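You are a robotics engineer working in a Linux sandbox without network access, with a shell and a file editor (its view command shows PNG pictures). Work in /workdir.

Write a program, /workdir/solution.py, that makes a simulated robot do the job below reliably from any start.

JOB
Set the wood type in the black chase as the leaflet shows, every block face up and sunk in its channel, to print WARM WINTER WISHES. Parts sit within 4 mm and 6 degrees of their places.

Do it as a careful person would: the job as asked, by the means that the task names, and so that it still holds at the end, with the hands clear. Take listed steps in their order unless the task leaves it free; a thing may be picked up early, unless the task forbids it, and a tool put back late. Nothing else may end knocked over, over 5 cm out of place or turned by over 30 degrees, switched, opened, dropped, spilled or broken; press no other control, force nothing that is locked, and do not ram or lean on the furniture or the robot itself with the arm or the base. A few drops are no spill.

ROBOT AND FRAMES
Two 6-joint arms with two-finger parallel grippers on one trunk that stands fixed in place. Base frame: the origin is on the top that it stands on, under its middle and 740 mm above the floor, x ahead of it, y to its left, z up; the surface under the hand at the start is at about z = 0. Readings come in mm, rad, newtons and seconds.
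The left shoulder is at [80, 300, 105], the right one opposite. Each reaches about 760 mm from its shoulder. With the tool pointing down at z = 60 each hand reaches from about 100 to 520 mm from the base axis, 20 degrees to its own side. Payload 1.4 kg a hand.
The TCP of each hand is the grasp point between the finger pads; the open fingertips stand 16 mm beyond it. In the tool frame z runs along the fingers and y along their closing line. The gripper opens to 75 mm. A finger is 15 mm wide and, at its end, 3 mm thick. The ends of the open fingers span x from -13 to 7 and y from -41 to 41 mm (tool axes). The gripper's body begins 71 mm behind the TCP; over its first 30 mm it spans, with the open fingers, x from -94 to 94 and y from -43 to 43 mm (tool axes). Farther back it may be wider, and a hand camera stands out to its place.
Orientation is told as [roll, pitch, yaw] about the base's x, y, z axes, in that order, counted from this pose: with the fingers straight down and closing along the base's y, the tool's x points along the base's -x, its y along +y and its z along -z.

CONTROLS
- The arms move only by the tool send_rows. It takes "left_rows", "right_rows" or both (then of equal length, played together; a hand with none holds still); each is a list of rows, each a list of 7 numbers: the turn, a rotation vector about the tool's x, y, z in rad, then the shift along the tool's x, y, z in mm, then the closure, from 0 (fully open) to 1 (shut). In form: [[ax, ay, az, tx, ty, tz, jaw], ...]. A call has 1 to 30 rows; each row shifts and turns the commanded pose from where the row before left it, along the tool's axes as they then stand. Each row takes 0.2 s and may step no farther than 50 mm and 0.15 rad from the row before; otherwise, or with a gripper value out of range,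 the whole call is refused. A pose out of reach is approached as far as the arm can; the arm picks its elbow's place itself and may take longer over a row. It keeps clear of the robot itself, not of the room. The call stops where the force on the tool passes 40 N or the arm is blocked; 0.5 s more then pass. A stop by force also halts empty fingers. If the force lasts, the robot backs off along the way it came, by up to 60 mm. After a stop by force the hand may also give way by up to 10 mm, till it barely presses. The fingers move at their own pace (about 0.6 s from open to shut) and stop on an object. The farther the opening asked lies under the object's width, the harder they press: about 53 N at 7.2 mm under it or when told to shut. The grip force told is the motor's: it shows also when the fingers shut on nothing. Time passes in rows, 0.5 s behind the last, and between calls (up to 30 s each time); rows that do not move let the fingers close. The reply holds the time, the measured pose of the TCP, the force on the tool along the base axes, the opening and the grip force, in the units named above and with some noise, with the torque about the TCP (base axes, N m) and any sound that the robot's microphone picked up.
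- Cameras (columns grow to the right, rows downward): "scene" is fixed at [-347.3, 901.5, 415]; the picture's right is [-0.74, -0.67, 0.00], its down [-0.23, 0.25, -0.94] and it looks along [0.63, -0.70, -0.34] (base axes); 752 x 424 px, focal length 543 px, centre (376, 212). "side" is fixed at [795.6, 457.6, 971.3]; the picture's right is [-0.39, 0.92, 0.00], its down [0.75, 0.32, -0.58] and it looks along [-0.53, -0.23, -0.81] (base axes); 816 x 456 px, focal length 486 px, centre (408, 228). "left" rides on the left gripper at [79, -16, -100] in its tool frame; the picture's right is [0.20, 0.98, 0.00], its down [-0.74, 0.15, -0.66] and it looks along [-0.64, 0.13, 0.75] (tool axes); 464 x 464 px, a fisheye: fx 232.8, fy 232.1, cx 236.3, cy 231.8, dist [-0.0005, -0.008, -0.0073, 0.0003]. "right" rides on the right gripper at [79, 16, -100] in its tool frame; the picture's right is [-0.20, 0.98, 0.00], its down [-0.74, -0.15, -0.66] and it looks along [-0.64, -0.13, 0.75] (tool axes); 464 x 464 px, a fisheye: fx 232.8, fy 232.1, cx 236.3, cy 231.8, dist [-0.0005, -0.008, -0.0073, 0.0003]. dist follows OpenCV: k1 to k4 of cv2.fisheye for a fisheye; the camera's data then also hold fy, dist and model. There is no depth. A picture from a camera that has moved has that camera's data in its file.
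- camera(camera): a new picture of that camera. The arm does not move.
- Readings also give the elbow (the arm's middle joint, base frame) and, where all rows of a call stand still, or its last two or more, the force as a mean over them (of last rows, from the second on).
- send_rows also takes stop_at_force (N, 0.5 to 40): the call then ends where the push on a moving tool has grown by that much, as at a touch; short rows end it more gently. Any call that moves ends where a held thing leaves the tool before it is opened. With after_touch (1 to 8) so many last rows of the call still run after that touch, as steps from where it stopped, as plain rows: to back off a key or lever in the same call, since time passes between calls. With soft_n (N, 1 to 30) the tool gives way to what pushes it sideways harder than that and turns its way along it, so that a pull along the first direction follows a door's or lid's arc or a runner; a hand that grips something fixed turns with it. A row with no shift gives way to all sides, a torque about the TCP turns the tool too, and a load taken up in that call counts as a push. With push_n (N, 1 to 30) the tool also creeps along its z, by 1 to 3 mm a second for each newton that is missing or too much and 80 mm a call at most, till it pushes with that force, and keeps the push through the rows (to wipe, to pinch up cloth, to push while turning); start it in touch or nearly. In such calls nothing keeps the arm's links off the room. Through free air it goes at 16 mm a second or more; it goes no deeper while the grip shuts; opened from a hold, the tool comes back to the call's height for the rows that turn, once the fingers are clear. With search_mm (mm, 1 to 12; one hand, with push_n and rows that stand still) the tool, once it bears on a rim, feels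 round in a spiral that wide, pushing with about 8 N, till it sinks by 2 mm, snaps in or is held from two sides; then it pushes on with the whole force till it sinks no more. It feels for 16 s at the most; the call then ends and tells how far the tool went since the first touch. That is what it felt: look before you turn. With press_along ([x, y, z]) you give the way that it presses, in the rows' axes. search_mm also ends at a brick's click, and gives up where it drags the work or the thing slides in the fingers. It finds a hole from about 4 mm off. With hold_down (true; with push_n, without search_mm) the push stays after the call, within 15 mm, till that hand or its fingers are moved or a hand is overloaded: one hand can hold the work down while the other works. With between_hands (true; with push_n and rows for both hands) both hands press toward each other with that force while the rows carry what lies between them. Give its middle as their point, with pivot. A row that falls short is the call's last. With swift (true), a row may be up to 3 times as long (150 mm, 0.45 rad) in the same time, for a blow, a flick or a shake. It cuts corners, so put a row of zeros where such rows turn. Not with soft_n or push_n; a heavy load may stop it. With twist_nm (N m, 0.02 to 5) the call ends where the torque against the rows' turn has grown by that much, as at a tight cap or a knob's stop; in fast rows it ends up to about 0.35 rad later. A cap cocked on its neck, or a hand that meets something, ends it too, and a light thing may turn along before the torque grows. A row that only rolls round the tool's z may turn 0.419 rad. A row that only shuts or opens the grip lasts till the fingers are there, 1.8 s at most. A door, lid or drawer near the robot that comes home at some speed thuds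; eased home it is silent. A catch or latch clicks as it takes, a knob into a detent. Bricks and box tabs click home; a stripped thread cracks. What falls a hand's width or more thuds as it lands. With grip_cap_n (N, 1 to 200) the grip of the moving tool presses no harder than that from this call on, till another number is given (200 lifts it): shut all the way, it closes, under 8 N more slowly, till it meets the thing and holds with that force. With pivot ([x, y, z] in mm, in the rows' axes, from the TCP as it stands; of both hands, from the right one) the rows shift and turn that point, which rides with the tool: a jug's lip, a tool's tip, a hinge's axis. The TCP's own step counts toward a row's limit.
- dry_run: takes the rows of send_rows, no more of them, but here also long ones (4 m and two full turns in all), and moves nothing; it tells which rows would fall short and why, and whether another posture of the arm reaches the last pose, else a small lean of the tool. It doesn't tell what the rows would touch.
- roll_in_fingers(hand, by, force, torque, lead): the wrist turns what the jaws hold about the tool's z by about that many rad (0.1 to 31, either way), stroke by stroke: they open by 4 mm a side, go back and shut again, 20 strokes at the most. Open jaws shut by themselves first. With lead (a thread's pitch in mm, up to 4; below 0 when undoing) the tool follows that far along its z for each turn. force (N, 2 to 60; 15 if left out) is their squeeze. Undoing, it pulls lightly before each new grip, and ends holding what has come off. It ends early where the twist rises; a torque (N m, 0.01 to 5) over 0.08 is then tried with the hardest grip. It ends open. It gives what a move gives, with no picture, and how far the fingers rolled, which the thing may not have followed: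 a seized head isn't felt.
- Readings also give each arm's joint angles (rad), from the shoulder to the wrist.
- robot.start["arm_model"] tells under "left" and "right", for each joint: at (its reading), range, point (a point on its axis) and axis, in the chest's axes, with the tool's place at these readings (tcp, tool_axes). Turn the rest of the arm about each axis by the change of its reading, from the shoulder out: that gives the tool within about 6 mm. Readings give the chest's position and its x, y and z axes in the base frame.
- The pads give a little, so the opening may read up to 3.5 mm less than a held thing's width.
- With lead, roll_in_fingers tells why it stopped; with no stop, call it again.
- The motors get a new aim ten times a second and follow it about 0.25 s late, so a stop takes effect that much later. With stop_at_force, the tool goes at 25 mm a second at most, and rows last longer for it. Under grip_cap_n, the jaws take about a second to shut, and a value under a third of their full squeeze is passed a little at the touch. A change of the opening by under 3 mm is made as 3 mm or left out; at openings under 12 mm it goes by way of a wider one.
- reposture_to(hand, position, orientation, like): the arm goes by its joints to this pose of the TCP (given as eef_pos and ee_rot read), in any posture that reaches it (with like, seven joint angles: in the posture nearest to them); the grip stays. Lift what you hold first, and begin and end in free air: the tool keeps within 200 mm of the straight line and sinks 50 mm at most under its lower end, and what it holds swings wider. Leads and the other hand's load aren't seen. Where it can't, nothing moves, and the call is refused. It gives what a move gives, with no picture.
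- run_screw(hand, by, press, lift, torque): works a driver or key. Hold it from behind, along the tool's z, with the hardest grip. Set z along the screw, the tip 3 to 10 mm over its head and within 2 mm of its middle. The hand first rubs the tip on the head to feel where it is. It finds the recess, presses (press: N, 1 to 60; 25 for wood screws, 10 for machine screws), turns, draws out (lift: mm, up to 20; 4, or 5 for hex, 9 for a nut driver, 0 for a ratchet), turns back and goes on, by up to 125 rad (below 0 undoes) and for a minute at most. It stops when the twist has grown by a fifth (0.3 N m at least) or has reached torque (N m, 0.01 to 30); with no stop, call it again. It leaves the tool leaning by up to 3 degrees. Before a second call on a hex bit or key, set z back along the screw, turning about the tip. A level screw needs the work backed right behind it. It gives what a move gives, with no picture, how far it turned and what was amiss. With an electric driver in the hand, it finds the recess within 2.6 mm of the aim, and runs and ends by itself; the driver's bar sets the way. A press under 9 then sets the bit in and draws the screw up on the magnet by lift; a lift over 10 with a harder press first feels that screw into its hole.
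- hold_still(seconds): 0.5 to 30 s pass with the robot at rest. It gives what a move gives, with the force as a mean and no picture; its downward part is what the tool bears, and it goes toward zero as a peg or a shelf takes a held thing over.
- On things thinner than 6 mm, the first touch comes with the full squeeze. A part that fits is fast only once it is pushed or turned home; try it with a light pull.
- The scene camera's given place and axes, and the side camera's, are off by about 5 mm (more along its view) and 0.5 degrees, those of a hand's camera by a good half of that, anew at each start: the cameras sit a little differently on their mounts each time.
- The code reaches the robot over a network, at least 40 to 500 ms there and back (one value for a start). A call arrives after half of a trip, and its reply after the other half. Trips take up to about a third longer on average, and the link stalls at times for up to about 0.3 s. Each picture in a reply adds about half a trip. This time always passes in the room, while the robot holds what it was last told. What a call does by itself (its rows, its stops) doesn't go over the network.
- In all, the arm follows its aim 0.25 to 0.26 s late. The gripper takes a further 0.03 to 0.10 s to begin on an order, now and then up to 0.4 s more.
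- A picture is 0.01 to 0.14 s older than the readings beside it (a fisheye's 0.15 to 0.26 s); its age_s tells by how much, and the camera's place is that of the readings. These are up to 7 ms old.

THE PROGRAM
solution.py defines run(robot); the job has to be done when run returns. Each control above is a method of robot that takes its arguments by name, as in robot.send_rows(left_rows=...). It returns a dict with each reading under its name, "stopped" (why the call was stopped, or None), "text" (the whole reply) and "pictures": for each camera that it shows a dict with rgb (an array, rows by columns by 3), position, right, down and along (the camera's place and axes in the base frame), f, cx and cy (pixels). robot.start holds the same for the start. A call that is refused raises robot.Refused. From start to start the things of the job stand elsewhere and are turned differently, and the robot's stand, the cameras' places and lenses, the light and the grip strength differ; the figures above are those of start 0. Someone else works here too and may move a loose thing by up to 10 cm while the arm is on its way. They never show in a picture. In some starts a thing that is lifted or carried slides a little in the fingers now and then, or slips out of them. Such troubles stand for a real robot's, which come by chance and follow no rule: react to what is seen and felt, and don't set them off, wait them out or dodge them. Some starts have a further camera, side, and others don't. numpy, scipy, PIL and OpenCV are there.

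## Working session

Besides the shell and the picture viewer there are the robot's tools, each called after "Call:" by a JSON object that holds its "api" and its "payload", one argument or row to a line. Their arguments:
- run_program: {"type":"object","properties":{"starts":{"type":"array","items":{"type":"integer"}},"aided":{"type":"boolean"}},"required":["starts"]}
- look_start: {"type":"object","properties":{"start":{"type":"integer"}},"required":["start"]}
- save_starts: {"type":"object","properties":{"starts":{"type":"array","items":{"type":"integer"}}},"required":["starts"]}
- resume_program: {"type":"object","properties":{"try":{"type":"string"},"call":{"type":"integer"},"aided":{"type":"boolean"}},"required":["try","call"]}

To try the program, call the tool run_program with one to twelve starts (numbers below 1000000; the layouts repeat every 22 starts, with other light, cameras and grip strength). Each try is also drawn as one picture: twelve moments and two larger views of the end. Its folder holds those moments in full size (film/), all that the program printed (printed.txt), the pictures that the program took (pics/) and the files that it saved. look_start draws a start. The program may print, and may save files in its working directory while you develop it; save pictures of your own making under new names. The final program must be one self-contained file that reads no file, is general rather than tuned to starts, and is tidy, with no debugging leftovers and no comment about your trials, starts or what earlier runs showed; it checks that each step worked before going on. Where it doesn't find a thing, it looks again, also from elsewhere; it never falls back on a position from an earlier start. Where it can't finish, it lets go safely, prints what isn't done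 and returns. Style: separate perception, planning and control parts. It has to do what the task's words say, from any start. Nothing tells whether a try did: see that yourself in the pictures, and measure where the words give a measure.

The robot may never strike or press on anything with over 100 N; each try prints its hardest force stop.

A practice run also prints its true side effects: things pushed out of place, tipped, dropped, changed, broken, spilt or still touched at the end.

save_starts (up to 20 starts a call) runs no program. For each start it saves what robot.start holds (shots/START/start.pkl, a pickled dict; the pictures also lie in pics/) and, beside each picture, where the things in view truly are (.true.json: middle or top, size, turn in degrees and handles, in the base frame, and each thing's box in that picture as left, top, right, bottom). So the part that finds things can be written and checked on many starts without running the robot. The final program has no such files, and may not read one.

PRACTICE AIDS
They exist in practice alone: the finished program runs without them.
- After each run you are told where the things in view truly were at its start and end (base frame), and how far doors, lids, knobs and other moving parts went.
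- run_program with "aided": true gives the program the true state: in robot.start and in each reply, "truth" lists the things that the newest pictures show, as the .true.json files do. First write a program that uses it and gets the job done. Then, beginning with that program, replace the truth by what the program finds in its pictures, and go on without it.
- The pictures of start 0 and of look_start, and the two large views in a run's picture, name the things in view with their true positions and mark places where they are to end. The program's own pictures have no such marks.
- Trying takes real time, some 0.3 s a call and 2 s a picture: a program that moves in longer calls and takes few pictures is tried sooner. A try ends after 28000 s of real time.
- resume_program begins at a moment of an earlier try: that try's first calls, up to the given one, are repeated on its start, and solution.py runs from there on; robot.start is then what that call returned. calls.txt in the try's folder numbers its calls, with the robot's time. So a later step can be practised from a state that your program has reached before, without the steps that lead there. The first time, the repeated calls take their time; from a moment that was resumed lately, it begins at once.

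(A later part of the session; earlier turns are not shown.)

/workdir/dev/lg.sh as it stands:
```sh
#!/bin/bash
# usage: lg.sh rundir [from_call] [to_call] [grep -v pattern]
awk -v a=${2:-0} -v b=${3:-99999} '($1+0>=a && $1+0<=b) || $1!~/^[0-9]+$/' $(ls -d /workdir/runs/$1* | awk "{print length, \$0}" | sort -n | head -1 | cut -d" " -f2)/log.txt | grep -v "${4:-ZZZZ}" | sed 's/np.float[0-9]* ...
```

```bash
cd /workdir; cat src/a_head.py src/b_facts.py src/j_control.py; cat dev/r1.py dev/tr.py
```

```text
"""Set WARM WINTER WISHES in wood type, with two soft-jointed arms and their hand cameras.

The parts, in order: the job's facts, geometry, perception, planning, control, the job itself.
Lengths are in mm, angles in rad; poses are 4 x 4 matrices in the base frame unless told otherwise.
"""
import re
from collections import Counter
from contextlib import suppress
from dataclasses import dataclass, field, replace
from functools import cache
from heapq import heappop, heappush
from itertools import product

import cv2
import numpy as np
from numpy.linalg import inv, norm
from scipy.spatial import cKDTree
from scipy.spatial.distance import cdist
from scipy.spatial.transform import Rotation

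# ======================================================================================
# The job's facts
# ======================================================================================

TYPE_HEIGHT, RELIEF = 23.0, 2.5  # of a block, and of the face that stands on its body
LINE_DEPTH, BORDER_DEPTH, CHANNEL_PLAY = 34.0, 17.0, 1.5
DIAMOND_PITCH = 17.0

# The chase's frame: origin in the middle of its top, the red mark toward -x.
CHASE_TOP, CHANNEL_DEPTH = 15.7, 12.0
CHASE_OUTSIDE, CHASE_INSIDE = (126.75, 111.6), (111.75, 96.6)  # half sizes
RAILS = ((17.75, 37.75), (73.25, 93.25))  # x from and to, on either side of the middle
RED_MARK = (-124.4, -114.0, 35.5)  # x from and to, half its length

# The leaflet's steps. Each fills channels: x, half length, and the type from -y to +y, so that it reads in mirror.
STEPS = (((102.5, 96.6, "="), (-102.5, 96.6, "=")),
         ((55.5, 96.6, "*WARM*"),),
         ((0.0, 91.1, "WINTER"),),
         ((-55.5, 84.8, "WISHES"),))

TABLE_GREY, SHADED_WOOD, PALE_WOOD = (0.45, 0.46, 0.47), (0.36, 0.28, 0.17), (0.86, 0.77, 0.62)
BLACK, RED, GREEN = (0.29, 0.27, 0.26), (0.7, 0.3, 0.3), (0.28, 0.45, 0.33)



# ======================================================================================
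# Control
# ======================================================================================

class Setback(Exception):
    """Something did not go as planned; another try may do it."""


class Blocked(Setback):
    """A move was not begun, as its way is not free."""


class Jammed(Setback):
    """Something is in the way in a channel."""


FINGERS_DOWN = np.diag([-1.0, 1.0, -1.0])  # the tool's axes when its orientation reads zero


def read_pose(reply, side):
    pose = shift(*reply[f"{side}_eef_pos"])
    pose[:3, :3] = Rotation.from_euler("xyz", reply[f"{side}_ee_rot"]).as_matrix() @ FINGERS_DOWN
    return pose


class Lead:
    """How far each joint's command has to lie ahead of its reading, for sag and friction; learnt from the moves."""

    FRICTION = np.array([3.5, 13, 8, 9, 8, 7]) * 1e-3
    SCATTER = 0.003

    def __init__(self, chain):
        self.chain = chain
        self.information = np.tile(np.diag(1 / np.square([0.006, 0.01, 0.003, 0.002])), (6, 1, 1))
        self.evidence = self.information[:, 2] * self.FRICTION[:, None]

    def terms(self, joints, pulling):
        twists = self.chain.twists(joints)
        lever = (twists[:3].T + np.cross(twists[3:].T, self.chain.tool(joints)[:3, 3]))[:, Z] / 300
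        return np.stack([np.ones(6), lever, pulling, pulling * lever], 1)

    def needed(self, joints, pulling):
        weights = np.linalg.solve(self.information, self.evidence[..., None])[..., 0]
        return (weights * self.terms(joints, pulling)).sum(1)

    def learn(self, command, joints, pulling, moved):
        terms = self.terms(joints, pulling) * moved[:, None] / self.SCATTER
        self.information += terms[:, :, None] * terms[:, None]
        self.evidence += terms * (command - joints)[:, None] / self.SCATTER


class Arm:
    """One arm with its gripper and camera. Joint angles are those that the arm reads, poses are true ones."""

    ROW_SHIFT, ROW_TURN, ROWS_A_CALL = 48.0, 0.145, 30
    LEAST_MOVE = 0.0015  # of a joint
    GREATEST_MISS = (0.02, 0.045, 0.045, 0.045, 0.045, 0.03)  # that sag and friction account for

    def __init__(self, robot, side):
        self.robot, self.side = robot, side
        self.model = ArmModel(side, robot.start["pictures"][side], read_pose(robot.start, side))
        self.chain = self.model.chain
        self.lead = Lead(self.chain)
        self.closure = 0.0
        self.barred = []  # poses, as read, that the robot has refused
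        self.read(robot.start)
        self.command, self.pulling = self.joints.copy(), np.zeros(6)

    def read(self, reply):
        self.joints = self.chain.joints(read_pose(reply, self.side))
        self.opening = reply[f"{self.side}_gripper_width"]

    @property
    def tool(self):
        return self.model.tool(self.joints)

    def look(self):
        return self.model.view(self.robot.camera(camera=self.side)["pictures"][self.side], self.opening)

    def anchor(self):
        """Rows are steps from the pose last commanded: make sure which that is. Only in free air."""
        pose = self.chain.tool(self.command)
        angles = Rotation.from_matrix(pose[:3, :3] @ FINGERS_DOWN).as_euler("xyz")
        try:
            self.read(self.robot.reposture_to(hand=self.side, position=pose[:3, 3].tolist(), orientation=angles.tolist()))
        except self.robot.Refused:
            self.guess_command()

    def guess_command(self):
        self.pulling = np.zeros(6)
        self.command = self.joints + self.lead.needed(self.joints, self.pulling)

    def rows(self, poses):
        return [[*np.roll(to_step(inv(a) @ b), 3).tolist(), self.closure] for a, b in zip(poses, poses[1:])]

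    def still(self, count):
        return [[0.0] * 6 + [self.closure]] * count

    def rehearse(self, poses):
        """Ask the robot whether it would go through these commanded poses."""
        poses = poses[np.unique(np.linspace(0, len(poses) - 1, self.ROWS_A_CALL + 1).round().astype(int))]
        try:
            verdict = self.robot.dry_run(**{f"{self.side}_rows": self.rows(poses)})["text"]
        except self.robot.Refused as refusal:
            raise Blocked("the way is too long") from refusal
        short = re.findall(r"\d+", verdict.split("(")[0]) if "fall short" in verdict else []
        if short and (int(short[0]) > 1 or int(short[-1]) == len(poses) - 1):
            self.barred += [poses[int(row)] for row in short]
            raise Blocked(f"the {self.side} arm would come too near the robot itself")

    def send(self, rows):
        for first in range(0, len(rows), self.ROWS_A_CALL):
            reply = self.robot.send_rows(**{f"{self.side}_rows": rows[first:first + self.ROWS_A_CALL]})
            self.read(reply)
            if reply["stopped"] or "out of reach" in reply["text"]:
                self.guess_command()
                raise Setback(f"the {self.side} arm stopped short: {reply['stopped'] or 'out of reach'}")

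    def follow(self, path, rest=1, touches=False):
        """Lead the joints through these angles, a row or more for each, and rest; whether they got about there."""
        command, pulling, reached, travelled = self.command, self.pulling, self.joints, np.zeros(6)
        poses = [self.chain.tool(command)]
        for joints in path:
            moves = np.abs(joints - reached) > self.LEAST_MOVE
            before, pulling = pulling, np.where(moves, np.sign(joints - reached), pulling)
            travelled = travelled * (pulling == before) + moves * np.abs(joints - reached)
            ahead = np.clip(joints + self.lead.needed(joints, pulling), Chain.LOW + 0.003, Chain.HIGH - 0.003)
            command, reached = np.where(moves, ahead, command), np.where(moves, joints, reached)
            first, last = poses[-1], self.chain.tool(command)
            step = to_step(inv(first) @ last)
            count = int(max(norm(step[:3]) / self.ROW_SHIFT, norm(step[3:]) / self.ROW_TURN)) + 1
            poses += [blend(first, last, part) for part in np.linspace(0, 1, count + 1)[1:]]
        if not touches:
            self.rehearse(np.array(poses))
        self.command, self.pulling = command, pulling
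        self.send(self.rows(poses) + self.still(rest))
        arrived = (np.abs(self.joints - path[-1]) < self.GREATEST_MISS).all()
        if arrived and not touches:
            self.lead.learn(command, self.joints, pulling, travelled > 0.015)
        return arrived

    def travel(self, path):
        """Go along a finely spaced way through free air at a brisk pace, easing in and out."""
        tools = self.chain.tool(path)
        turns = Rotation.from_matrix(tools[:, :3, :3])
        effort = np.maximum(norm(np.diff(tools[:, :3, 3], axis=0), axis=1) / 40,
                            (turns[:-1].inv() * turns[1:]).magnitude() / 0.125)
        effort = np.r_[0, np.cumsum(effort + 1e-9)]
        count = int(effort[-1]) + 1
        marks = np.unique(np.r_[0.35, np.arange(1, count + 1), count - 0.45, count - 0.12]) * effort[-1] / count
        if not self.follow(np.stack([np.interp(marks, effort, angles) for angles in path.T], 1), rest=2):
            self.anchor()

    def move(self, tools, **how):
        self.follow(self.model.joints(np.array(tools), nearest=True), **how)

    def glide(self, tool, step=9.0, **how):
        """Go straight to a pose."""
        start = self.tool
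        count = int(norm((tool - start)[:3, 3]) / step) + 1
        self.move([blend(start, tool, part) for part in np.r_[np.arange(1, count), count - 0.3, count] / count], **how)

    def miss(self, tool, tolerance):
        """How far the tool is off a pose, as a vector; if that is much, once it has stopped creeping."""
        for _ in range(4):
            before = self.tool
            if norm((before - tool)[:3, 3]) > tolerance:
                self.send(self.still(1))
            if norm((self.tool - before)[:3, 3]) < 1:
                break
        return (self.tool - tool)[:3, 3]

    def settle(self, tool, tolerance, tries=3, free=False):
        """Correct what is left of a move, more boldly in free air; gives the miss that remains."""
        goal = aim = self.model.joints(tool, nearest=True)
        for _ in range(tries):
            if norm(self.miss(tool, tolerance)) <= tolerance:
                break
            reach = 0.06 if free else 0.02
            aim = aim + 0.4 * np.clip(goal - self.joints, -reach, reach)
            self.follow([aim], touches=True)
            tolerance += 0.4
        return (self.tool - tool)[:3, 3]

    def set_opening(self, opening):
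        closure = float(np.clip(1 - opening / FULL_OPENING, 0, 1))
        if closure != self.closure:
            self.closure = closure
            self.send(self.still(2))
import tr,sys,re,glob,time
from sol import *
def parse(s):
    v=np.array(s.replace('|','').split(),float); T=shift(*v[:3]); T[:3,:3]=Rotation.from_euler('xyz',v[3:],degrees=True).as_matrix(); return T
def state(run,call):
    D,M,V=tr.load(run); L=open(glob.glob(f'/workdir/runs/{run}')[0]+'/log.txt').read().split('\n')
    L=[l for l in L if l.split() and l.split()[0].isdigit() and int(l.split()[0])<=call]
    chase=parse(re.search(r'\((.*?)\)',[l for l in L if ' calib ' in l][-1])[1])
    class S: pose=chase
    b=Bench(S); b.leaflet=chase@parse(re.search(r'\((.*?)\)',[l for l in L if ' leaflet ' in l][-1])[1]); b.furnish()
    for l in L:
        m=re.match(r' *\d+ +\S+ block (\S) True \((.*?)\)',l)
        if m: b.blocks.append(Thing(parse(m[2]),SORTS[m[1]]))
    class A: pass
    arms={}
    for h in M:
        a=A(); a.model=M[h]; a.side=h; a.joints=[e for e in D if e[0]=='move' and e[2]==h and e[1]<=call][-1][4]; a.barred=[]; arms[h]=a
    P=Planner(arms,b); b.bare[:]=True
    return D,M,V,b,P,arms
if __name__=='__main__':
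    D,M,V,b,P,arms=state('026_start61',94)
    side='left'; q=arms[side].joints; print(q,P.clearance(side,q,None,False),P.bodies[side].shyness(q))
    T=P.next_transfer(b.slots[0]); m=M[side]
    blk=[k for k in b.blocks if k.sort.is_border and k.pose[1,3]>0][0]
    g=P.pick_options(blk)[0][2]; e=m.joints(raised(blk.pose@g.approach),nearest=True); print(e,P.clearance(side,e,None,False))
    st=P.stations[side]; st=st[P.clearance(side,st,None,False)>16]; print(len(P.stations[side]),len(st))
    t=time.time()
    a=np.array([P.leg(side,q,s,None) is not None for s in st]); c=np.array([P.leg(side,s,e,None) is not None for s in st]); print(a.sum(),c.sum(),(a&c).sum(),time.time()-t)
    print(st[a]); 
    o=np.argsort(norm(st-q,axis=1)+norm(st-e,axis=1)); print(np.flatnonzero(a[o]))
    path=np.linspace(q,e,25)
    cen,rad=P.bodies[side].balls(path)
    print(np.c_[P.clearance(side,path,None,False),-P.bodies[side].shyness(path),np.array([(box_distance(cen[:,2:],*x)-rad[2:]).min(-1) for x in b.furniture]).T].round())
import geo,pickle,glob,time
from sol import *
np.set_printoptions(linewidth=200,suppress=True,precision=2)
def load(run):
    "views by call"
    d=sorted(glob.glob(f'/workdir/runs/{run}*'),key=len)[0]; D=pickle.load(open(d+'/trace.pkl','rb'))
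    V={}; models={}
    for e in D:
        if e[0]=='view':
            _,call,side,pic,op,err=e[:6]
            if pic['rgb'].ndim<3: pic['rgb']=cv2.imdecode(pic['rgb'],1)
            if side not in models:
                st=geo.start(12); m=ArmModel(side,st['pictures'][side],read_pose(st,side)); m.lens=Lens(pic); models[side]=m
            V[call]=e
    last={e[2]:e[5] for e in V.values()}
    for s,m in models.items(): m.set_errors(last[s]); m.fingers=True
    return D,models,{c:models[e[2]].view(e[3],e[4]) for c,e in V.items()}
def show(v): return (np.clip(v.image,0,1)*255).astype(np.uint8).copy()
```

```bash
cd /workdir/dev; W=170 ./lg.sh 026_start61 0 110 "study\|TEXT\|open\|sight" | head -120
```

```text
 1 1.0 anchor left [-1. 0. -0. -0. -0. -1.]
 2 1.9 anchor right [ 1. -2. 2. -2. 0. 2.]
 4 4.6 mv l 7 [361. 152. 117.] err [-0.8 -0.3 0.9] [ 1 -6 5 -2 -7 7] F [-0.8, 1.9, -0.4] w 75.0 
 5 4.6 search_chase ((0.02), (0.67), '(337.6 20.1 14.9 | 0.0 1.9 4.7)')
 5 4.6 calib (347.0 20.1 15.7 | 0.0 0.0 4.7) [([ 0, 0, 0, 0, -3, 0, 0, -3, -2, -21, 15, 0, 0, 0, 0, 0, 0, 0]), ([0, 0, 0, 0, 0, 0, 0, 0, 0, 0, 0, 0, 0, 0, 0, 0, 0, 0])]
 7 8.5 mv r 9 [ 206. -354. 86.] err [0.1 0.4 1.4] [ 4 -2 -4 5 -2 6] F [1.6, 0.9, 2.3] w 75.0 
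 9 13.0 mv l 8 [309. 47. 142.] err [-0.1 -0.3 0. ] [ 1 4 -6 5 -3 -4] F [3.7, -2.5, 1.1] w 75.0 
 10 13.0 search_chase ((0.01), (0.97), '(336.8 22.1 16.7 | -1.5 1.5 4.5)')
 10 13.0 calib (339.3 23.4 15.7 | 0.0 0.0 0.3) [([ 0, 0, 0, 5, -14, 0, 0, 3, -1, -24, 7, 75, 0, 0, 0, 0, 0, 1]), ([0, 0, 0, 0, 0, 0, 0, 0, 0, 0, 0, 0, 0, 0, 0, 0, 0, 0])]
 12 18.8 mv l 19 [327. 66. 163.] err [ 1. -0. 1.] [ 1 -6 5 -11 2 5] F [2.3, -1.6, 2.5] w 75.0 
 13 18.8 search_chase ((0.0), (0.95), '(341.8 19.6 17.7 | -0.5 -0.1 0.5)')
 13 18.8 calib (340.0 22.5 15.7 | 0.0 0.0 0.3) [([ 0, 0, 0, 9, -15, 0, 0, 0, 0, -20, 3, 77, 0, 1, 2, -3, 0, 1]), ([0, 0, 0, 0, 0, 0, 0, 0, 0, 0, 0, 0, 0, 0, 0, 0, 0, 0])]
 16 28.5 mv l 35 [258. 64. 163.] err [-2.3 -0.2 -0. ] [-6 -6 5 0 -1 -4] F [0.7, -0.6, -0.4] w 75.0 
 17 28.5 search_chase ((0.01), (0.93), '(340.0 22.4 13.3 | -0.3 0.3 -0.0)')
 17 28.5 calib (342.3 22.2 15.7 | 0.0 0.0 0.3) [([ 0, 0, 1, 6, -16, 0, 0, 8, -3, -23, 7, 76, 0, 2, 2, -1, -2, -1]), ([0, 0, 0, 0, 0, 0, 0, 0, 0, 0, 0, 0, 0, 0, 0, 0, 0, 0
 19 32.4 mv l 9 [304. 1. 110.] err [ 0.6 0.6 -0.6] [ 1 1 2 -1 4 0] F [-2.9, 4.2, -1.8] w 75.0 
 20 32.4 search_chase ((0.03), (0.85), '(341.5 24.7 15.1 | 0.1 0.1 0.7)')
 20 32.4 calib (342.6 23.2 15.7 | 0.0 0.0 0.3) [([ 0, 0, 0, 2, -13, 0, 0, 9, -3, -24, 11, 80, 0, 3, 1, -1, -2, -1]), ([0, 0, 0, 0, 0, 0, 0, 0, 0, 0, 0, 0, 0, 0, 0, 0, 0, 
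 20 32.4 fingers ((0.0), ([-0.13, 1.94, 2.81, 0. , -0. , -0. ]))
 20 32.4 calib (342.8 23.1 15.7 | 0.0 0.0 0.3) [([ 0, 0, 1, 3, -12, 0, 0, 6, -4, -21, 11, 81, 0, 2, 3, 0, -1, -3]), ([0, 0, 0, 0, 0, 0, 0, 0, 0, 0, 0, 0, 0, 0, 0, 0, 0, 0
 20 32.4 leaflet (162.6 -29.3 -15.7 | 0.0 0.0 1.5)
 20 32.4 calib (342.8 23.1 15.7 | 0.0 0.0 0.3) [([ 0, 0, 1, 3, -12, 0, 0, 6, -4, -21, 11, 81, 0, 2, 3, 0, -1, -3]), ([0, 0, 0, 0, 0, 0, 0, 0, 0, 0, 0, 0, 0, 0, 0, 0, 0, 0
 20 32.4 calib (342.8 23.1 15.7 | 0.0 0.0 0.3) [([ 0, 0, 0, 3, -12, 0, 0, 6, -4, -21, 12, 81, 0, 2, 3, 0, -1, -3]), ([0, 0, 0, 0, 0, 0, 0, 0, 0, 0, 0, 0, 0, 0, 0, 0, 0, 0
 20 32.4 calib (342.7 23.1 15.7 | 0.0 0.0 0.3) [([ 0, 0, 0, 3, -13, 0, 0, 6, -4, -21, 11, 81, 0, 2, 3, 0, -1, -3]), ([0, 0, 0, 0, 0, 0, 0, 0, 0, 0, 0, 0, 0, 0, 0, 0, 0, 0
 20 32.4 calib (342.8 23.0 15.7 | 0.0 0.0 0.2) [([ 0, 0, 0, 2, -13, 0, 0, 8, -5, -21, 11, 83, 0, 2, 3, 0, 0, -3]), ([0, 0, 0, 0, 0, 0, 0, 0, 0, 0, 0, 0, 0, 0, 0, 0, 0, 0]
 22 42.2 mv l 13 [371. 344. 160.] err [1.9 0. 0.5] [-2 5 -7 1 4 6] F [3.1, -0.3, 1.5] w 75.0 
 23 42.2 MISTAKEN I (403.2 277.9 11.5 | 0.0 0.0 101.8)
 23 42.2 calib (343.0 23.2 15.7 | 0.0 0.0 0.2) [([ 0, 0, 0, 1, -13, 0, 0, 8, -5, -21, 12, 84, 0, 2, 3, 0, 0, -3]), ([0, 0, 0, 0, 0, 0, 0, 0, 0, 0, 0, 0, 0, 0, 0, 0, 0, 0]
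 25 50.1 mv l 20 [ 88. -159. 161.] err [-1.5 -0. -0.5] [ 0 -3 6 -8 -9 -11] F [0.5, 3.5, -1.8] w 75.0 
 26 50.1 calib (342.7 22.7 15.7 | 0.0 0.0 0.3) [([ 0, 0, 0, 1, -18, 0, 0, 13, -5, -21, 9, 82, 0, 2, 3, -1, 0, -3]), ([0, 0, 0, 0, 0, 0, 0, 0, 0, 0, 0, 0, 0, 0, 0, 0, 0, 0
 28 54.7 mv l 8 [ 284. -159. 163.] err [ 0.2 -0.8 0.9] [-1 0 -2 -2 3 4] F [-2.3, 4.2, -1.9] w 75.0 
 29 54.7 calib (342.7 22.5 15.7 | 0.0 0.0 0.3) [([ 0, 0, 0, 1, -19, 0, 0, 15, -7, -19, 8, 81, 0, 2, 3, -1, 0, -3]), ([0, 0, 0, 0, 0, 0, 0, 0, 0, 0, 0, 0, 0, 0, 0, 0, 0, 0
 31 62.9 mv l 21 [169. 195. 155.] err [-0.4 1. -0.9] [-2 -7 8 -4 3 3] F [0.8, -2.1, 2.1] w 75.0 
 32 62.9 calib (343.3 22.7 15.7 | 0.0 0.0 0.1) [([ 0, 0, 1, 1, -16, 0, 0, 14, -4, -23, 11, 85, 0, 2, 3, -1, -2, -3]), ([0, 0, 0, 0, 0, 0, 0, 0, 0, 0, 0, 0, 0, 0, 0, 0, 0,
 34 69.0 mv l 13 [124. 455. 155.] err [ 2.1 1.4 -0.7] [-11 13 -5 -2 7 -7] F [0.1, -2.4, -1.9] w 75.0 
 35 69.0 calib (343.2 22.7 15.7 | 0.0 0.0 0.1) [([ 0, 0, 1, 1, -17, 0, 0, 15, -4, -23, 11, 85, 0, 2, 3, -1, -2, -3]), ([0, 0, 0, 0, 0, 0, 0, 0, 0, 0, 0, 0, 0, 0, 0, 0, 0,
 37 78.0 mv l 12 [ 90. 501. 82.] err [ 1.1 0.3 -1.9] [ -5 8 1 -4 2 -10] F [-0.3, 0.2, 1.9] w 75.0 
 39 83.6 mv r 18 [270. -48. 145.] err [ 0.1 0.1 -4. ] [-5 7 6 -4 9 -5] F [-1.5, -2.1, -1.7] w 75.0 
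 40 83.6 search_chase ((0.0), (0.83), '(330.4 37.1 23.4 | 1.5 -0.7 3.5)')
 40 83.6 calib (339.6 20.7 15.7 | 0.0 0.0 -0.2) [([ -2, -1, 1, 1, -17, -2, -2, 15, -4, -23, 11, 85, 0, 2, 3, -1, -2, -3]), ([ 2, 1, 0, -3, 4, -7, -7, 5, 2, 18, -25, 45, 0
 42 89.4 mv r 19 [332. 1. 136.] err [ 0.5 -1.1 0.8] [-2 -2 -1 2 -2 -5] F [-3.1, -2.3, -2.2] w 75.0 
 43 89.4 search_chase ((0.0), (0.92), '(341.2 15.5 14.1 | -0.4 0.2 -0.5)')
 43 89.4 calib (338.2 19.3 15.7 | 0.0 0.0 -0.5) [([ -2, -1, 1, 1, -17, -5, -5, 14, -4, -23, 11, 85, 0, 2, 3, -1, -2, -3]), ([ 2, 1, -1, -5, 0, -4, -4, 2, 3, 16, -23, 54, 
 45 94.0 mv r 13 [242. -61. 109.] err [-2.6 -0.1 -0. ] [ 4 -6 5 2 5 1] F [1.2, 1.2, 0.8] w 75.0 
 46 94.0 search_chase ((0.0), (0.87), '(338.8 21.2 16.4 | 0.0 -0.0 -0.5)')
 46 94.0 calib (337.5 19.5 15.7 | 0.0 0.0 -0.7) [([ -2, 0, 1, 1, -17, -6, -6, 14, -4, -23, 11, 85, 0, 2, 3, -1, -2, -3]), ([ 2, 0, 0, -5, -1, -2, -2, 2, 6, 12, -26, 62, 0
 48 98.3 mv r 11 [495. 40. 156.] err [0.1 0.3 3.3] [ 2 -14 16 -14 -4 6] F [-6.7, -2.9, -2.7] w 75.0 
 49 98.3 search_chase ((0.0), (0.71), '(337.5 17.7 13.5 | -0.2 -0.1 -0.9)')
 49 98.3 calib (336.5 19.0 15.7 | 0.0 0.0 -0.8) [([ -3, 1, 1, 1, -17, -7, -7, 14, -4, -23, 11, 85, 0, 2, 3, -1, -2, -3]), ([ 3, -1, 1, -7, -8, -2, -2, 2, 14, 9, -19, 65, 
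 49 98.3 fingers ((0.0), ([-0.74, -1.43, 1.33, 0. , 0. , -0. ]))
 49 98.3 calib (336.4 19.3 15.7 | 0.0 0.0 -0.8) [([ -2, 1, 1, 1, -17, -8, -8, 14, -4, -23, 11, 85, 0, 2, 3, -1, -2, -3]), ([ 2, -1, 3, -7, -9, -1, -1, 1, 13, 10, -19, 69,
 49 98.3 calib (336.1 19.3 15.7 | 0.0 0.0 -0.9) [([ -3, 1, 1, 1, -17, -8, -8, 14, -5, -22, 11, 85, 0, 2, 3, -1, -2, -3]), ([ 3, -1, 2, -9, -11, -1, -1, 0, 14, 10, -16, 70
 49 98.3 calib (336.1 19.5 15.7 | 0.0 0.0 -0.9) [([ -3, 1, 1, 1, -17, -8, -8, 14, -5, -22, 11, 85, 0, 2, 3, -1, -2, -3]), ([ 3, -1, 2, -9, -12, -1, -1, 1, 14, 9, -15, 70,
 49 98.3 calib (336.2 19.5 15.7 | 0.0 0.0 -0.9) [([ -2, 1, 1, 1, -17, -8, -8, 14, -5, -22, 11, 86, 0, 2, 3, -1, -2, -3]), ([ 3, -1, 2, -8, -12, -2, -2, 1, 15, 9, -16, 70,
 49 98.3 calib (336.2 19.5 15.7 | 0.0 0.0 -0.9) [([ -2, 1, 1, 1, -17, -8, -8, 14, -5, -22, 11, 86, 0, 2, 3, -1, -2, -3]), ([ 3, -1, 2, -8, -12, -2, -2, 1, 15, 9, -16, 70,
 51 106.8 mv r 16 [ 557. -363. 162.] err [ 0.1 -0.1 0.4] [ -1 4 -9 7 3 -10] F [-5.1, 1.1, -1.8] w 75.0 
 52 106.8 calib (336.2 19.5 15.7 | 0.0 0.0 -0.9) [([ -2, 1, 1, 1, -17, -8, -8, 14, -5, -22, 11, 86, 0, 2, 3, -1, -2, -3]), ([ 3, -1, 2, -8, -12, -2, -2, 1, 15, 9, -16, 70
 54 111.4 mv r 13 [ 217. -498. 156.] err [-0.2 0. -1.5] [ 4 7 -1 3 -8 3] F [2.3, -1.8, 1.2] w 75.0 
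 55 111.4 calib (336.3 19.3 15.7 | 0.0 0.0 -0.9) [([ -2, 1, 1, 1, -17, -8, -8, 14, -4, -22, 11, 85, 0, 2, 3, -1, -2, -3]), ([ 2, -1, 2, -2, -12, -1, -1, 4, 17, 8, -20, 69
 55 111.4 block R True (149.7 125.0 11.5 | 0.0 0.0 -178.5) 2 [0.07 0.07]
 55 111.4 block A True (304.4 -133.6 11.5 | 0.0 0.0 170.8) 5 [0.06 0.08 0.08 0.07 0.07]
 55 111.4 block S True (237.4 -141.4 11.5 | 0.0 0.0 -41.2) 2 [0.08 0.08]
 55 111.4 block = True (550.0 313.4 11.5 | 0.0 0.0 -21.6) 1 [0.06]
 55 111.4 block M True (184.9 261.5 11.5 | 0.0 0.0 -105.3) 3 [0.06 0.07 0.09]
 55 111.4 block H True (328.9 267.7 11.5 | 0.0 0.0 -106.0) 2 [0.07 0.05]
 55 111.4 block W True (398.2 289.3 11.5 | 0.0 0.0 99.7) 1 [0.08]
 55 111.4 block R True (278.5 305.7 11.5 | 0.0 0.0 176.5) 2 [0.05 0.07]
 55 111.4 block S True (217.9 405.7 11.5 | 0.0 0.0 110.5) 2 [0.07 0.07]
 55 111.4 block I True (186.8 351.4 11.5 | 0.0 0.0 -74.4) 3 [0.06 0.07 0.06]
 55 111.4 block W True (371.9 445.1 11.5 | 0.0 0.0 -145.5) 1 [0.07]
 55 111.4 block N True (143.0 -302.5 11.5 | 0.0 0.0 -128.8) 1 [0.08]
 55 111.4 block * True (117.4 -169.9 11.5 | 0.0 0.0 -64.9) 2 [0.06 0.07]
 55 111.4 block I True (244.4 -272.4 11.5 | 0.0 0.0 -82.8) 2 [0.14 0.06]
 55 111.4 block = True (463.6 -361.7 11.5 | 0.0 0.0 100.3) 1 [0.06]
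 55 111.4 block W True (371.2 -373.6 11.5 | 0.0 0.0 -67.1) 1 [0.07]
 55 111.4 block T True (323.0 -225.3 11.5 | 0.0 0.0 -68.6) 1 [0.05]
 55 111.4 block E True (222.4 -222.9 11.5 | 0.0 0.0 124.9) 1 [0.05]
 55 111.4 block E True (86.7 109.8 11.5 | 0.0 0.0 53.0) 1 [0.07]
 55 111.4 block * True (191.0 -394.3 11.5 | 0.0 0.0 145.8) 1 [0.06]
 55 111.4 PLAN far border ('left', 'set', (2.7), '(550.0 313.4 11.5 | 0.0 0.0 -21.6)', '->', '(438.8 17.7 15.2 | 0.0 0.0 -90.9)', 'grip', '(-2.6 0.0 16.6 | 180.0 18.9 180
 57 125.8 mv r 19 [ 200. -354. 85.] err [ 0.4 1.3 -0.5] [ 3 -8 5 -5 7 -7] F [2.4, -1.6, -0.2] w 75.0 
 57 125.8 SETBACK <run_path>.Blocked: no free way leads there
 58 133.5 mv l 3 [ 91. 502. 95.] err [-0.6 0.7 -1. ] [ 6 5 0 -3 -2 -3] F [0.7, 0.3, -1.7] w 75.0 T
 59 134.4 anchor left [ -5. 14. 11. -11. 6. -2.]
 59 134.4 PLAN far border ('right', 'set', (2.7), '(463.6 -361.7 11.5 | 0.0 0.0 100.3)', '->', '(438.8 17.7 15.2 | 0.0 0.0 -90.9)', 'grip', '(2.6 0.0 16.6 | 180.0 18.9 0.
 61 140.5 mv l 4 [ 89. 500. 85.] err [-0.7 -0.5 0.7] [ 3 1 -3 6 0 1] F [1.2, 2.9, 0.9] w 75.0 
 63 144.5 mv r 12 [ 548. -403. 93.] err [ 1.9 -2.2 -0. ] [ -3 0 1 -10 -3 3] F [-5.5, 1.2, -2.1] w 75.0 
 66 149.1 mv r 13 [ 460. -354. 54.] err [-1.4 -0.3 -4. ] [ 0 11 -1 4 -3 1] F [4.8, -0.4, 0.7] w 75.0 
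 69 151.9 mv r 2 [ 463. -353. 46.] err [0.8 0.3 0.4] [-1 -1 -1 -2 4 0] F [4.5, -0.4, 0.9] w 35.0 
 71 153.8 mv r 4 [ 463. -360. 27.] err [-0.3 0.2 0. ] [ 1 3 -5 6 -1 -1] F [-0.3, 0.6, 1.2] w 35.0 
 74 157.2 mv r 6 [ 462. -360. 63.] err [-0.9 -0.1 -4. ] [ 0 13 -3 5 0 1] F [0.3, 0.7, -2.8] w 15.9 
 76 164.2 mv r 28 [441. 16. 66.] err [ 2.6 0.7 -0.7] [ -1 -2 7 -16 -4 -1] F [-2.0, -1.5, 0.2] w 15.9 
 77 164.2 held = True (-1.3 0.2 1.7 | -0.0 0.7 -0.1) nominal (-1.4 0.2 2.9 | -0.0 0.7 -0.1)
 77 164.2 chase ((0.0), (0.64), '(-3.4 1.5 1.4 | 0.1 0.2 0.5)')
 79 166.9 mv r 3 [431. 22. 59.] err [-2.1 -0.9 -2.5] [ 1 6 -4 13 2 -1] F [7.3, 6.3, -0.3] w 15.9 
 81 168.9 mv r 1 [433. 20. 60.] err [-1.3 -2.9 -3.1] [-4 3 4 8 3 0] F [3.5, 3.9, 0.2] w 15.9 T
 83 170.9 mv r 1 [432. 23. 62.] err [-2. -1.3 -1.6] [ 0 -1 5 4 3 3] F [0.5, 0.9, -1.8] w 15.9 T
 84 172.4 mv r 3 [431. 21. 48.] err [-2.3 -1.2 -0.7] [ 1 -8 15 -5 1 -2] F [-0.8, 0.7, 1.4] w 15.9 T
 85 177.3 mv r 20 [437. 12. 36.] err [1.4 0.6 0. ] [ -1 -5 10 -15 1 0] F [-5.7, -3.3, -1.9] w 15.9 T
 86 178.4 mv r 1 [436. 15. 35.] err [ 0.3 -1.7 -0.9] [-2 -6 14 -9 -4 3] F [-4.9, -4.8, -1.4] w 15.9 T
 88 181.4 mv r 5 [436. 9. 62.] err [0.7 0.6 4.6] [-1 -8 -4 2 4 -6] F [-1.2, 0.5, -1.6] w 28.9 T
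 90 182.9 chase ((0.06), (0.66), '(2.1 -1.5 1.6 | 0.2 0.3 -0.3)')
 90 182.9 SET far border (-0.2 0.0 0.0 | 0.0 0.0 0.0)
 90 182.9 PLAN near border ('left', 'set', (2.6), '(550.0 313.4 11.5 | 0.0 0.0 -21.6)', '->', '(232.5 20.6 15.2 | 0.0 0.0 -90.7)', 'grip', '(-25.7 0.0 15.9 | 180.0 8.6 18
 92 188.6 mv r 16 [ 199. -355. 85.] err [-1.2 -0.2 -0.2] [-4 -6 4 0 1 0] F [2.9, -0.7, 1.3] w 74.8 
 92 188.6 SETBACK <run_path>.Blocked: no free way leads there
 93 195.1 mv l 3 [ 89. 501. 96.] err [-0.1 0.7 -0. ] [ 2 4 -3 0 -2 2] F [0.3, -0.3, -2.6] w 75.0 T
 94 196.0 anchor left [-1. 13. 8. -7. 4. -5.]
 94 196.0 PLAN near border ('left', 'set', (2.6), '(550.0 313.4 11.5 | 0.0 0.0 -21.6)', '->', '(232.5 20.6 15.2 | 0.0 0.0 -90.7)', 'grip', '(-2.6 0.0 16.6 | 180.0 18.9 18
 94 196.0 SETBACK <run_path>.Blocked: no free way leads there
 95 202.8 mv l 2 [ 89. 502. 97.] err [-0.1 0.4 0.4] [ 1 0 -2 1 0 1] F [-0.5, 0.6, -2.5] w 75.0 T
 96 203.7 anchor left [-0. 14. 5. -6. 4. -5.]
 96 203.7 PLAN near border ('left', 'set', (3.4), '(550.0 313.4 11.5 | 0.0 0.0 -21.6)', '->', '(232.5 20.6 15.2 | 0.0 0.0 -90.7)', 'grip', '(-27.6 0.0 16.6 | 180.0 18.9 1
 96 203.7 SETBACK <run_path>.Blocked: no free way leads there
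 97 211.0 mv l 2 [ 90. 502. 97.] err [0.3 0.2 0.2] [-1 -1 0 -1 0 -1] F [0.9, -0.7, -2.6] w 75.0 T
 98 211.9 anchor left [-2. 13. 5. -7. 4. -6.]
 98 211.9 PLAN near border ('left', 'set', (3.9), '(550.0 313.4 11.5 | 0.0 0.0 -21.6)', '->', '(232.5 20.6 15.2 | 0.0 0.0 -90.7)', 'grip', '(22.4 0.0 16.6 | 180.0 18.9 18
 98 211.9 SETBACK <run_path>.Blocked: no free way leads there
 99 214.7 mv l 2 [ 90. 502. 97.] err [-0. 0.1 0.2] [ 0 -2 0 -1 0 0] F [-0.3, -0.1, -1.2] w 75.0 T
 100 215.6 anchor left [-1. 12. 5. -8. 4. -6.]
```

```bash
cd /workdir; cat src/h_bench.py
```

```text
# ---- What is known of the bench ----

IN_CHASE = (4, 2, 4, 0.08, 0.08, 0.08)  # leeway for a block that has been set
SLIPS_IN_CHASE = ([(along, 0, 0, 0, 0, 0) for along in (4, -4, 8, -8)]
                  + [(0, way * 2, 6, way * 0.3, 0, 0) for way in (1, -1)] + [(0, 0, 6, 0, way * 0.3, 0) for way in (1, -1)]
                  + [(0, 0, 6, 0, way * 0.06, 0) for way in (1, -1)] + [(0, 0, CHANNEL_DEPTH, 0, 0, 0)])


@dataclass(eq=False)
class Thing:
    """The chase or a block, with the sightings of it during the first survey."""
    pose: np.ndarray
    sort: Sort = None
    sure: bool = True  # of its sort
    sightings: list = field(default_factory=list)
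    misses: int = 0  # pictures in a row that should have shown it and did not
    fallen: bool = False  # it may lie any way up, and is only roughly measured

    @property
    def box(self):
        return self.pose, self.sort.half


class Slot:
    """The place of one block in the form. A line is set from its -y end, each block against the one before."""

    def __init__(self, channel, index, before):
        self.x, self.channel_end, line = channel
        widths = [SORTS[name].width for name in line]
        self.sort, self.before, self.closes_line = SORTS[line[index]], before, index == len(line) - 1
        self.packed = sum(widths[:index]) + widths[index] / 2 - self.channel_end
        self.slack = 2 * self.channel_end - sum(widths)
        self.spread = self.packed + self.slack * (index + 1) / (len(line) + 1)
        self.name = f"{line[index]} of {line}" if len(line) > 1 else f"{'far' if self.x > 0 else 'near'} border"
        self.block = None

    def pose(self, y=None):
        """In the chase's frame, of the block sunk in its channel."""
        return shift(self.x, self.spread if y is None else y, TYPE_HEIGHT / 2 - CHANNEL_DEPTH) @ turn(Z, -np.pi / 2)

    def holds(self, pose, leniency=1.0):
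        """Whether a block at this pose in the chase's frame is sunk here, face up and the right way round."""
        offset = inv(self.pose()) @ pose
        misses = np.abs(np.r_[offset[:3, 3], offset[2, :2]])
        right_way = offset[0, X] > 0 or self.sort.name in EITHER_WAY_UP + NEARLY_EITHER_WAY_UP
        allowed = np.array([10, 2.8, 3.3, min(0.2, 3 / self.sort.half[X]), 0.14]) * leniency
        return right_way and offset[2, Z] > 0 and (misses < allowed).all()


def slots_of(step):
    slots = []
    for channel in step:
        for index in range(len(channel[2])):
            slots.append(Slot(channel, index, slots[-1] if index else None))
    return slots


FOOT_BOXES = [box_between(np.eye(4), *spans) for spans in FEET]


def leaflet_boxes(pose, doubt):
    half_width = LEAFLET_HALF_WIDTH + doubt
    return [box_between(pose @ turn(Y, LEAFLET_LEAN), (-2 - doubt / 3, 6), (-half_width, half_width), (0, LEAFLET_LENGTH)),
            box_between(pose, (95, LEAFLET_FOOTING), (60 - half_width, half_width - 60), (0, 170))]


STEEP = 0.95  # the greatest slant from which a block is told for sure


def well_seen(cameras, lens, clear, points, slant=STEEP, boxes=()):
    """Per camera pose, whether it shows the surroundings of each point from steeply enough above."""
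    inner = cv2.erode(clear, np.ones((31, 31)), borderValue=0)
    seen = np.zeros(cameras.shape[:-2] + (len(points),), bool)
    for camera, row in zip(cameras.reshape(-1, 4, 4), seen.reshape(-1, len(points))):
        rays = points - camera[:3, 3]
        row[:] = np.hypot(rays[:, X], rays[:, Y]) < -slant * rays[:, Z]
        if row.any():
            row[row] = sample(inner, lens.project(rays[row] @ camera[:3, :3])) > 0.99
        if row.any():
            row[row] = in_sight(camera, points[row], boxes)
    return seen


class Bench:
    """The chase, the furniture and the blocks, and which parts of the top still need a look."""

    CELL = 20.0

    def __init__(self, sighting):
        self.chase = Thing(levelled(sighting.pose, CHASE_TOP), sightings=[sighting])
        self.leaflet = None
        self.blocks = []
        self.slots = [slot for step in STEPS for slot in slots_of(step)]
        self.furnish()
        steps = [np.arange(low, high, self.CELL) for low, high in WORKPLACE]
        cells = carry(self.chase.pose, np.stack(np.meshgrid(*steps, 0), -1).reshape(-1, 3))
        self.cells = cells[cells[:, X] > 0] * (1, 1, 0) + (0, 0, STENCILS.HEIGHT)
        self.doubt = np.ones(len(self.cells))
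        self.bare = np.zeros(len(self.cells), bool)
        self.clues = np.zeros(len(self.cells))  # how likely a fallen block lies there
        self.searched = False  # since a block was last lost
        self.surveying = True  # while nothing has been moved, all pictures serve to measure the arms

    def furnish(self):
        floor = levelled(self.chase.pose, 0)
        own = (floor @ shift(CHASE_OUTSIDE[X] + 35), 50) if self.leaflet is None else (self.leaflet, 3)
        self.furniture = (leaflet_boxes(*own) + leaflet_boxes(floor @ shift(*NEXT_LEAFLET) @ turn(Z, np.pi), 12)
                          + [box_between(floor, x, y, (0, height)) for x, y, height in NEXT_THINGS]
                          + FOOT_BOXES)

    @property
    def chase_box(self):
        return self.chase.pose @ shift(z=-CHASE_TOP / 2), np.r_[CHASE_OUTSIDE, CHASE_TOP / 2]

    @property
    def loose(self):
        fast = [slot.block for slot in self.slots]
        return [block for block in self.blocks if block not in fast]

    @property
    def strays(self):
        """The blocks that have fallen, or lie on the chase and are not set."""
        return [block for block in self.loose if block.fallen or self.over_chase(block.pose[:3, 3], 8)]

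    def stock(self):
        """Per sort, how many more blocks have been found than the form needs."""
        stock = Counter(block.sort for block in self.blocks if block.sure)
        stock.subtract(slot.sort for slot in self.slots)
        return stock

    def missing(self):
        return -self.stock()

    def wanting(self):
        """Whether to search on: a block is missing, and no fallen one is known, which might hide it and so comes first."""
        return bool(self.missing()) and not any(block.fallen for block in self.blocks)

    def end_survey(self):
        self.surveying = False
        for thing in self.blocks + [self.chase]:
            thing.sightings = []

    def over_chase(self, points, margin=0.0):
        return box_distance(points, self.chase.pose, np.r_[CHASE_OUTSIDE, 1e3]) < margin

    def floor(self, points):
        """The height of the table, the chase's top or a channel's bottom under these points, reckoned on the high side."""
        x, y, _ = carry(inv(self.chase.pose), points).T
        in_channel = np.any([(np.abs(x - slot.x) < slot.sort.half[Y] - 2) & (np.abs(y) < slot.channel_end - 3)
                             for slot in self.slots], 0)
        return self.over_chase(points, 2) * CHASE_TOP - in_channel * (CHANNEL_DEPTH - 3)

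    def measure_chase(self, view, held=None):
        """The chase's pose as this picture shows it, or else as it was; what lies in it is moved along."""
        found = sight_chase(view, self.chase.pose, self.blocks) or search_chase(view)
        if found is None:
            return self.chase.pose
        pose = levelled(found.pose, CHASE_TOP)
        for block in self.blocks:
            if block is not held and self.over_chase(block.pose[:3, 3]):
                block.pose = pose @ inv(self.chase.pose) @ block.pose
        self.chase.pose = pose
        return found.pose

    def measure_in_chase(self, view, block, chase):
        """Bring a block on the chase up to date; chase is its pose in this picture. False if the block is not seen."""
        found = sight_loosely(view, block.sort, chase @ inv(self.chase.pose) @ block.pose, IN_CHASE, SLIPS_IN_CHASE)
        if found:
            block.pose = self.chase.pose @ inv(chase) @ found.pose
        return found is not None

    def seat(self, slot, y=None):
        """A slot's block can only lie sunk and straight, behind those before it; by default about where it was seen."""
        place = inv(self.chase.pose) @ slot.block.pose
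        y = np.clip(place[1, 3] if y is None else y, slot.packed, slot.channel_end - slot.sort.half[X])
        slot.block.pose = self.chase.pose @ slot.pose(y) @ turn(Z, np.pi * (place[1, X] > 0))

    def find_fallen(self, views, place):
        """A missing block that these pictures show about a place, however it lies, or None."""
        surplus, loose = +self.stock(), self.loose
        solids = ([(TABLE, *box_between(levelled(self.chase.pose, 0), *WORKPLACE, (-50, 0)))]
                  + chase_solids(self.chase.pose) + [(ANYTHING, *box) for box in self.furniture]
                  + [(block.sort, *block.box) for block in self.blocks
                     if block.sure and not (block.sort in surplus and block in loose)])
        evidence = []
        for view in views:
            chase = sight_chase(view, self.chase.pose, self.blocks)
            evidence.append(Evidence(replace(view, pose=self.chase.pose @ inv(chase.relative)) if chase else view, solids))
        steps = np.arange(-110, 111, 4)
        points = np.stack(np.meshgrid(place[X] + steps, place[Y] + steps, (10, 18, 26, 38)), -1).reshape(-1, 3)
        fits = [(*fit_stray(evidence, sort, seed, solids), sort)
                for seed in stray_seeds(evidence, points[self.in_workplace(points)]) for sort in self.missing()]
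        support, pose, sort = max(fits, key=lambda fit: fit[0], default=(0, None, None))
        return Thing(pose, sort, fallen=True) if support > 0.24 else None

    def in_workplace(self, points):
        return (box_distance(points, *box_between(self.chase.pose, *WORKPLACE, (-50, 50))) < 0) & (points[..., X] > 0)

    def near(self, place, radius):
        return norm((self.cells - place)[:, :2], axis=1) < radius

    def lose(self, block):
        """The block is not where it was: forget it, and look round there."""
        self.blocks.remove(block)
        near = self.near(block.pose[:3, 3], 130 + block.sort.half[X])
        self.doubt[near], self.bare[near], self.searched = 1, False, False
        self.clues[self.near(block.pose[:3, 3], 0.75 * self.CELL)] = 2

    def suspect_chase(self):
        self.clues[self.over_chase(self.cells, -30)] = 0.2

    def forget_table(self):
        self.blocks = [block for block in self.blocks if block.fallen or self.over_chase(block.pose[:3, 3], 8)]
        self.doubt[:], self.bare[:] = 1, False

    def study(self, view, measured=None):
        """Bring the blocks on the table up to date with a picture; one may have been measured in it already."""
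        screens = self.furniture + ([(measured.pose, measured.sort.half + 3)] if measured else [])
        plan = Overhead(view, STENCILS.HEIGHT, 2, 1.2 * (view.pose[2, 3] - STENCILS.HEIGHT), screens)
        for block in self.loose:
            if block is not measured and block not in self.strays:
                self.review(block, plan, screens)
        wanted = self.in_workplace(plan.points) & ~self.over_chase(plan.points, 12)
        for pose, half in self.furniture + [block.box for block in self.blocks if block.sure]:
            wanted &= self.beside(view, plan.points, pose, half)
        for guesses in border_guesses(plan, wanted):
            self.add(plan, *identify(view, guesses))
        for block in self.blocks:
            if block.sort.is_border:
                wanted &= self.beside(view, plan.points, *block.box)
        for guesses in STENCILS.guesses(plan, wanted):
            self.add(plan, *identify(view, guesses))
        self.tick_off(plan, wanted)

    @staticmethod
    def beside(view, points, pose, half):
        """Whether the camera's rays through these points miss a box and its surroundings."""
        eye = view.pose[:3, 3]
        return in_sight(view.pose, eye + (points - eye) * (eye[Z] / (eye[Z] - points[..., Z:])), [(pose, half + 5)])

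    def review(self, block, plan, screens):
        """Measure a known block anew if the picture shows it well, and forget it if it is gone."""
        view, outline = plan.view, carry(block.pose, block.sort.corners[4:] * (0.6, 1, 1))
        ray = block.pose[:3, 3] - view.pose[:3, 3]
        if norm(ray[:2]) > -ray[Z] or not (view.shows(outline) & in_sight(view.pose, outline, screens)).all():
            return
        found, supplanted = verify_block(view, block.sort, block.pose) if block.sure else (None, True)
        if found and found.misfit < GOOD_FIT + 0.03:
            if norm((found.pose - block.pose)[:2, 3]) > 30:
                block.sightings = []
            block.pose, block.misses = levelled(found.pose, TYPE_HEIGHT / 2), 0
            block.sightings += [found] * self.surveying
        elif supplanted:
            self.blocks.remove(block)
        else:
            block.misses += 1
            bared = sample(np.float32(plan.bare), plan.cells(outline)).sum() > 1.5
            if bared or (self.surveying and block.misses > np.clip(len(block.sightings), 1, 2)):
                self.lose(block)

    def add(self, plan, sighting, sure):
        if sighting and plan.on_table(sighting.pose, sighting.sort.half):
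            block = Thing(levelled(sighting.pose, TYPE_HEIGHT / 2), sighting.sort, sure, [sighting])
            if not any(other.sure for other in self.overlapping(block)):
                self.admit(block)

    def overlapping(self, block):
        points = carry(block.pose, spaced(block.sort.half * [(-0.8, 0, 0), (0.8, 0, 0)], 8))
        return [other for other in self.loose if box_distance(points, *other.box).min() < (0 if block.fallen else 4)]

    def admit(self, block):
        """Take a block into the list, in the stead of those that were thought to lie in its place."""
        self.blocks = [other for other in self.blocks if other not in self.overlapping(block)] + [block]

    def tick_off(self, plan, wanted):
        """Note where the table is bare, where it needs another look, and where wood lies that is no known block."""
        view, cells = plan.view, plan.cells(self.cells)
        bare = sample(cv2.erode(np.float32(plan.bare), np.ones((9, 9))), cells) > 0.99
        self.doubt[well_seen(view.pose, view.lens, view.clear, self.cells)] *= 0.3
        self.bare = bare | (self.bare & (sample(blur(np.float32(plan.woody), 3), cells) < 0.05))
        self.doubt[bare | self.over_chase(self.cells, 10)] = 0
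        wood = sample(blur(np.float32(plan.woody & wanted), 4), cells)
        self.clues = np.where(wood > 0.3, np.maximum(self.clues, wood), self.clues * ~(bare & (self.clues <= 1)))
        for block in self.blocks:
            gap = box_distance(self.cells, *block.box)
            self.doubt[gap < 22] = 0 if block.sure else 1.5
            self.clues[(gap < 22) & (self.clues <= 1)] *= not block.sure
```

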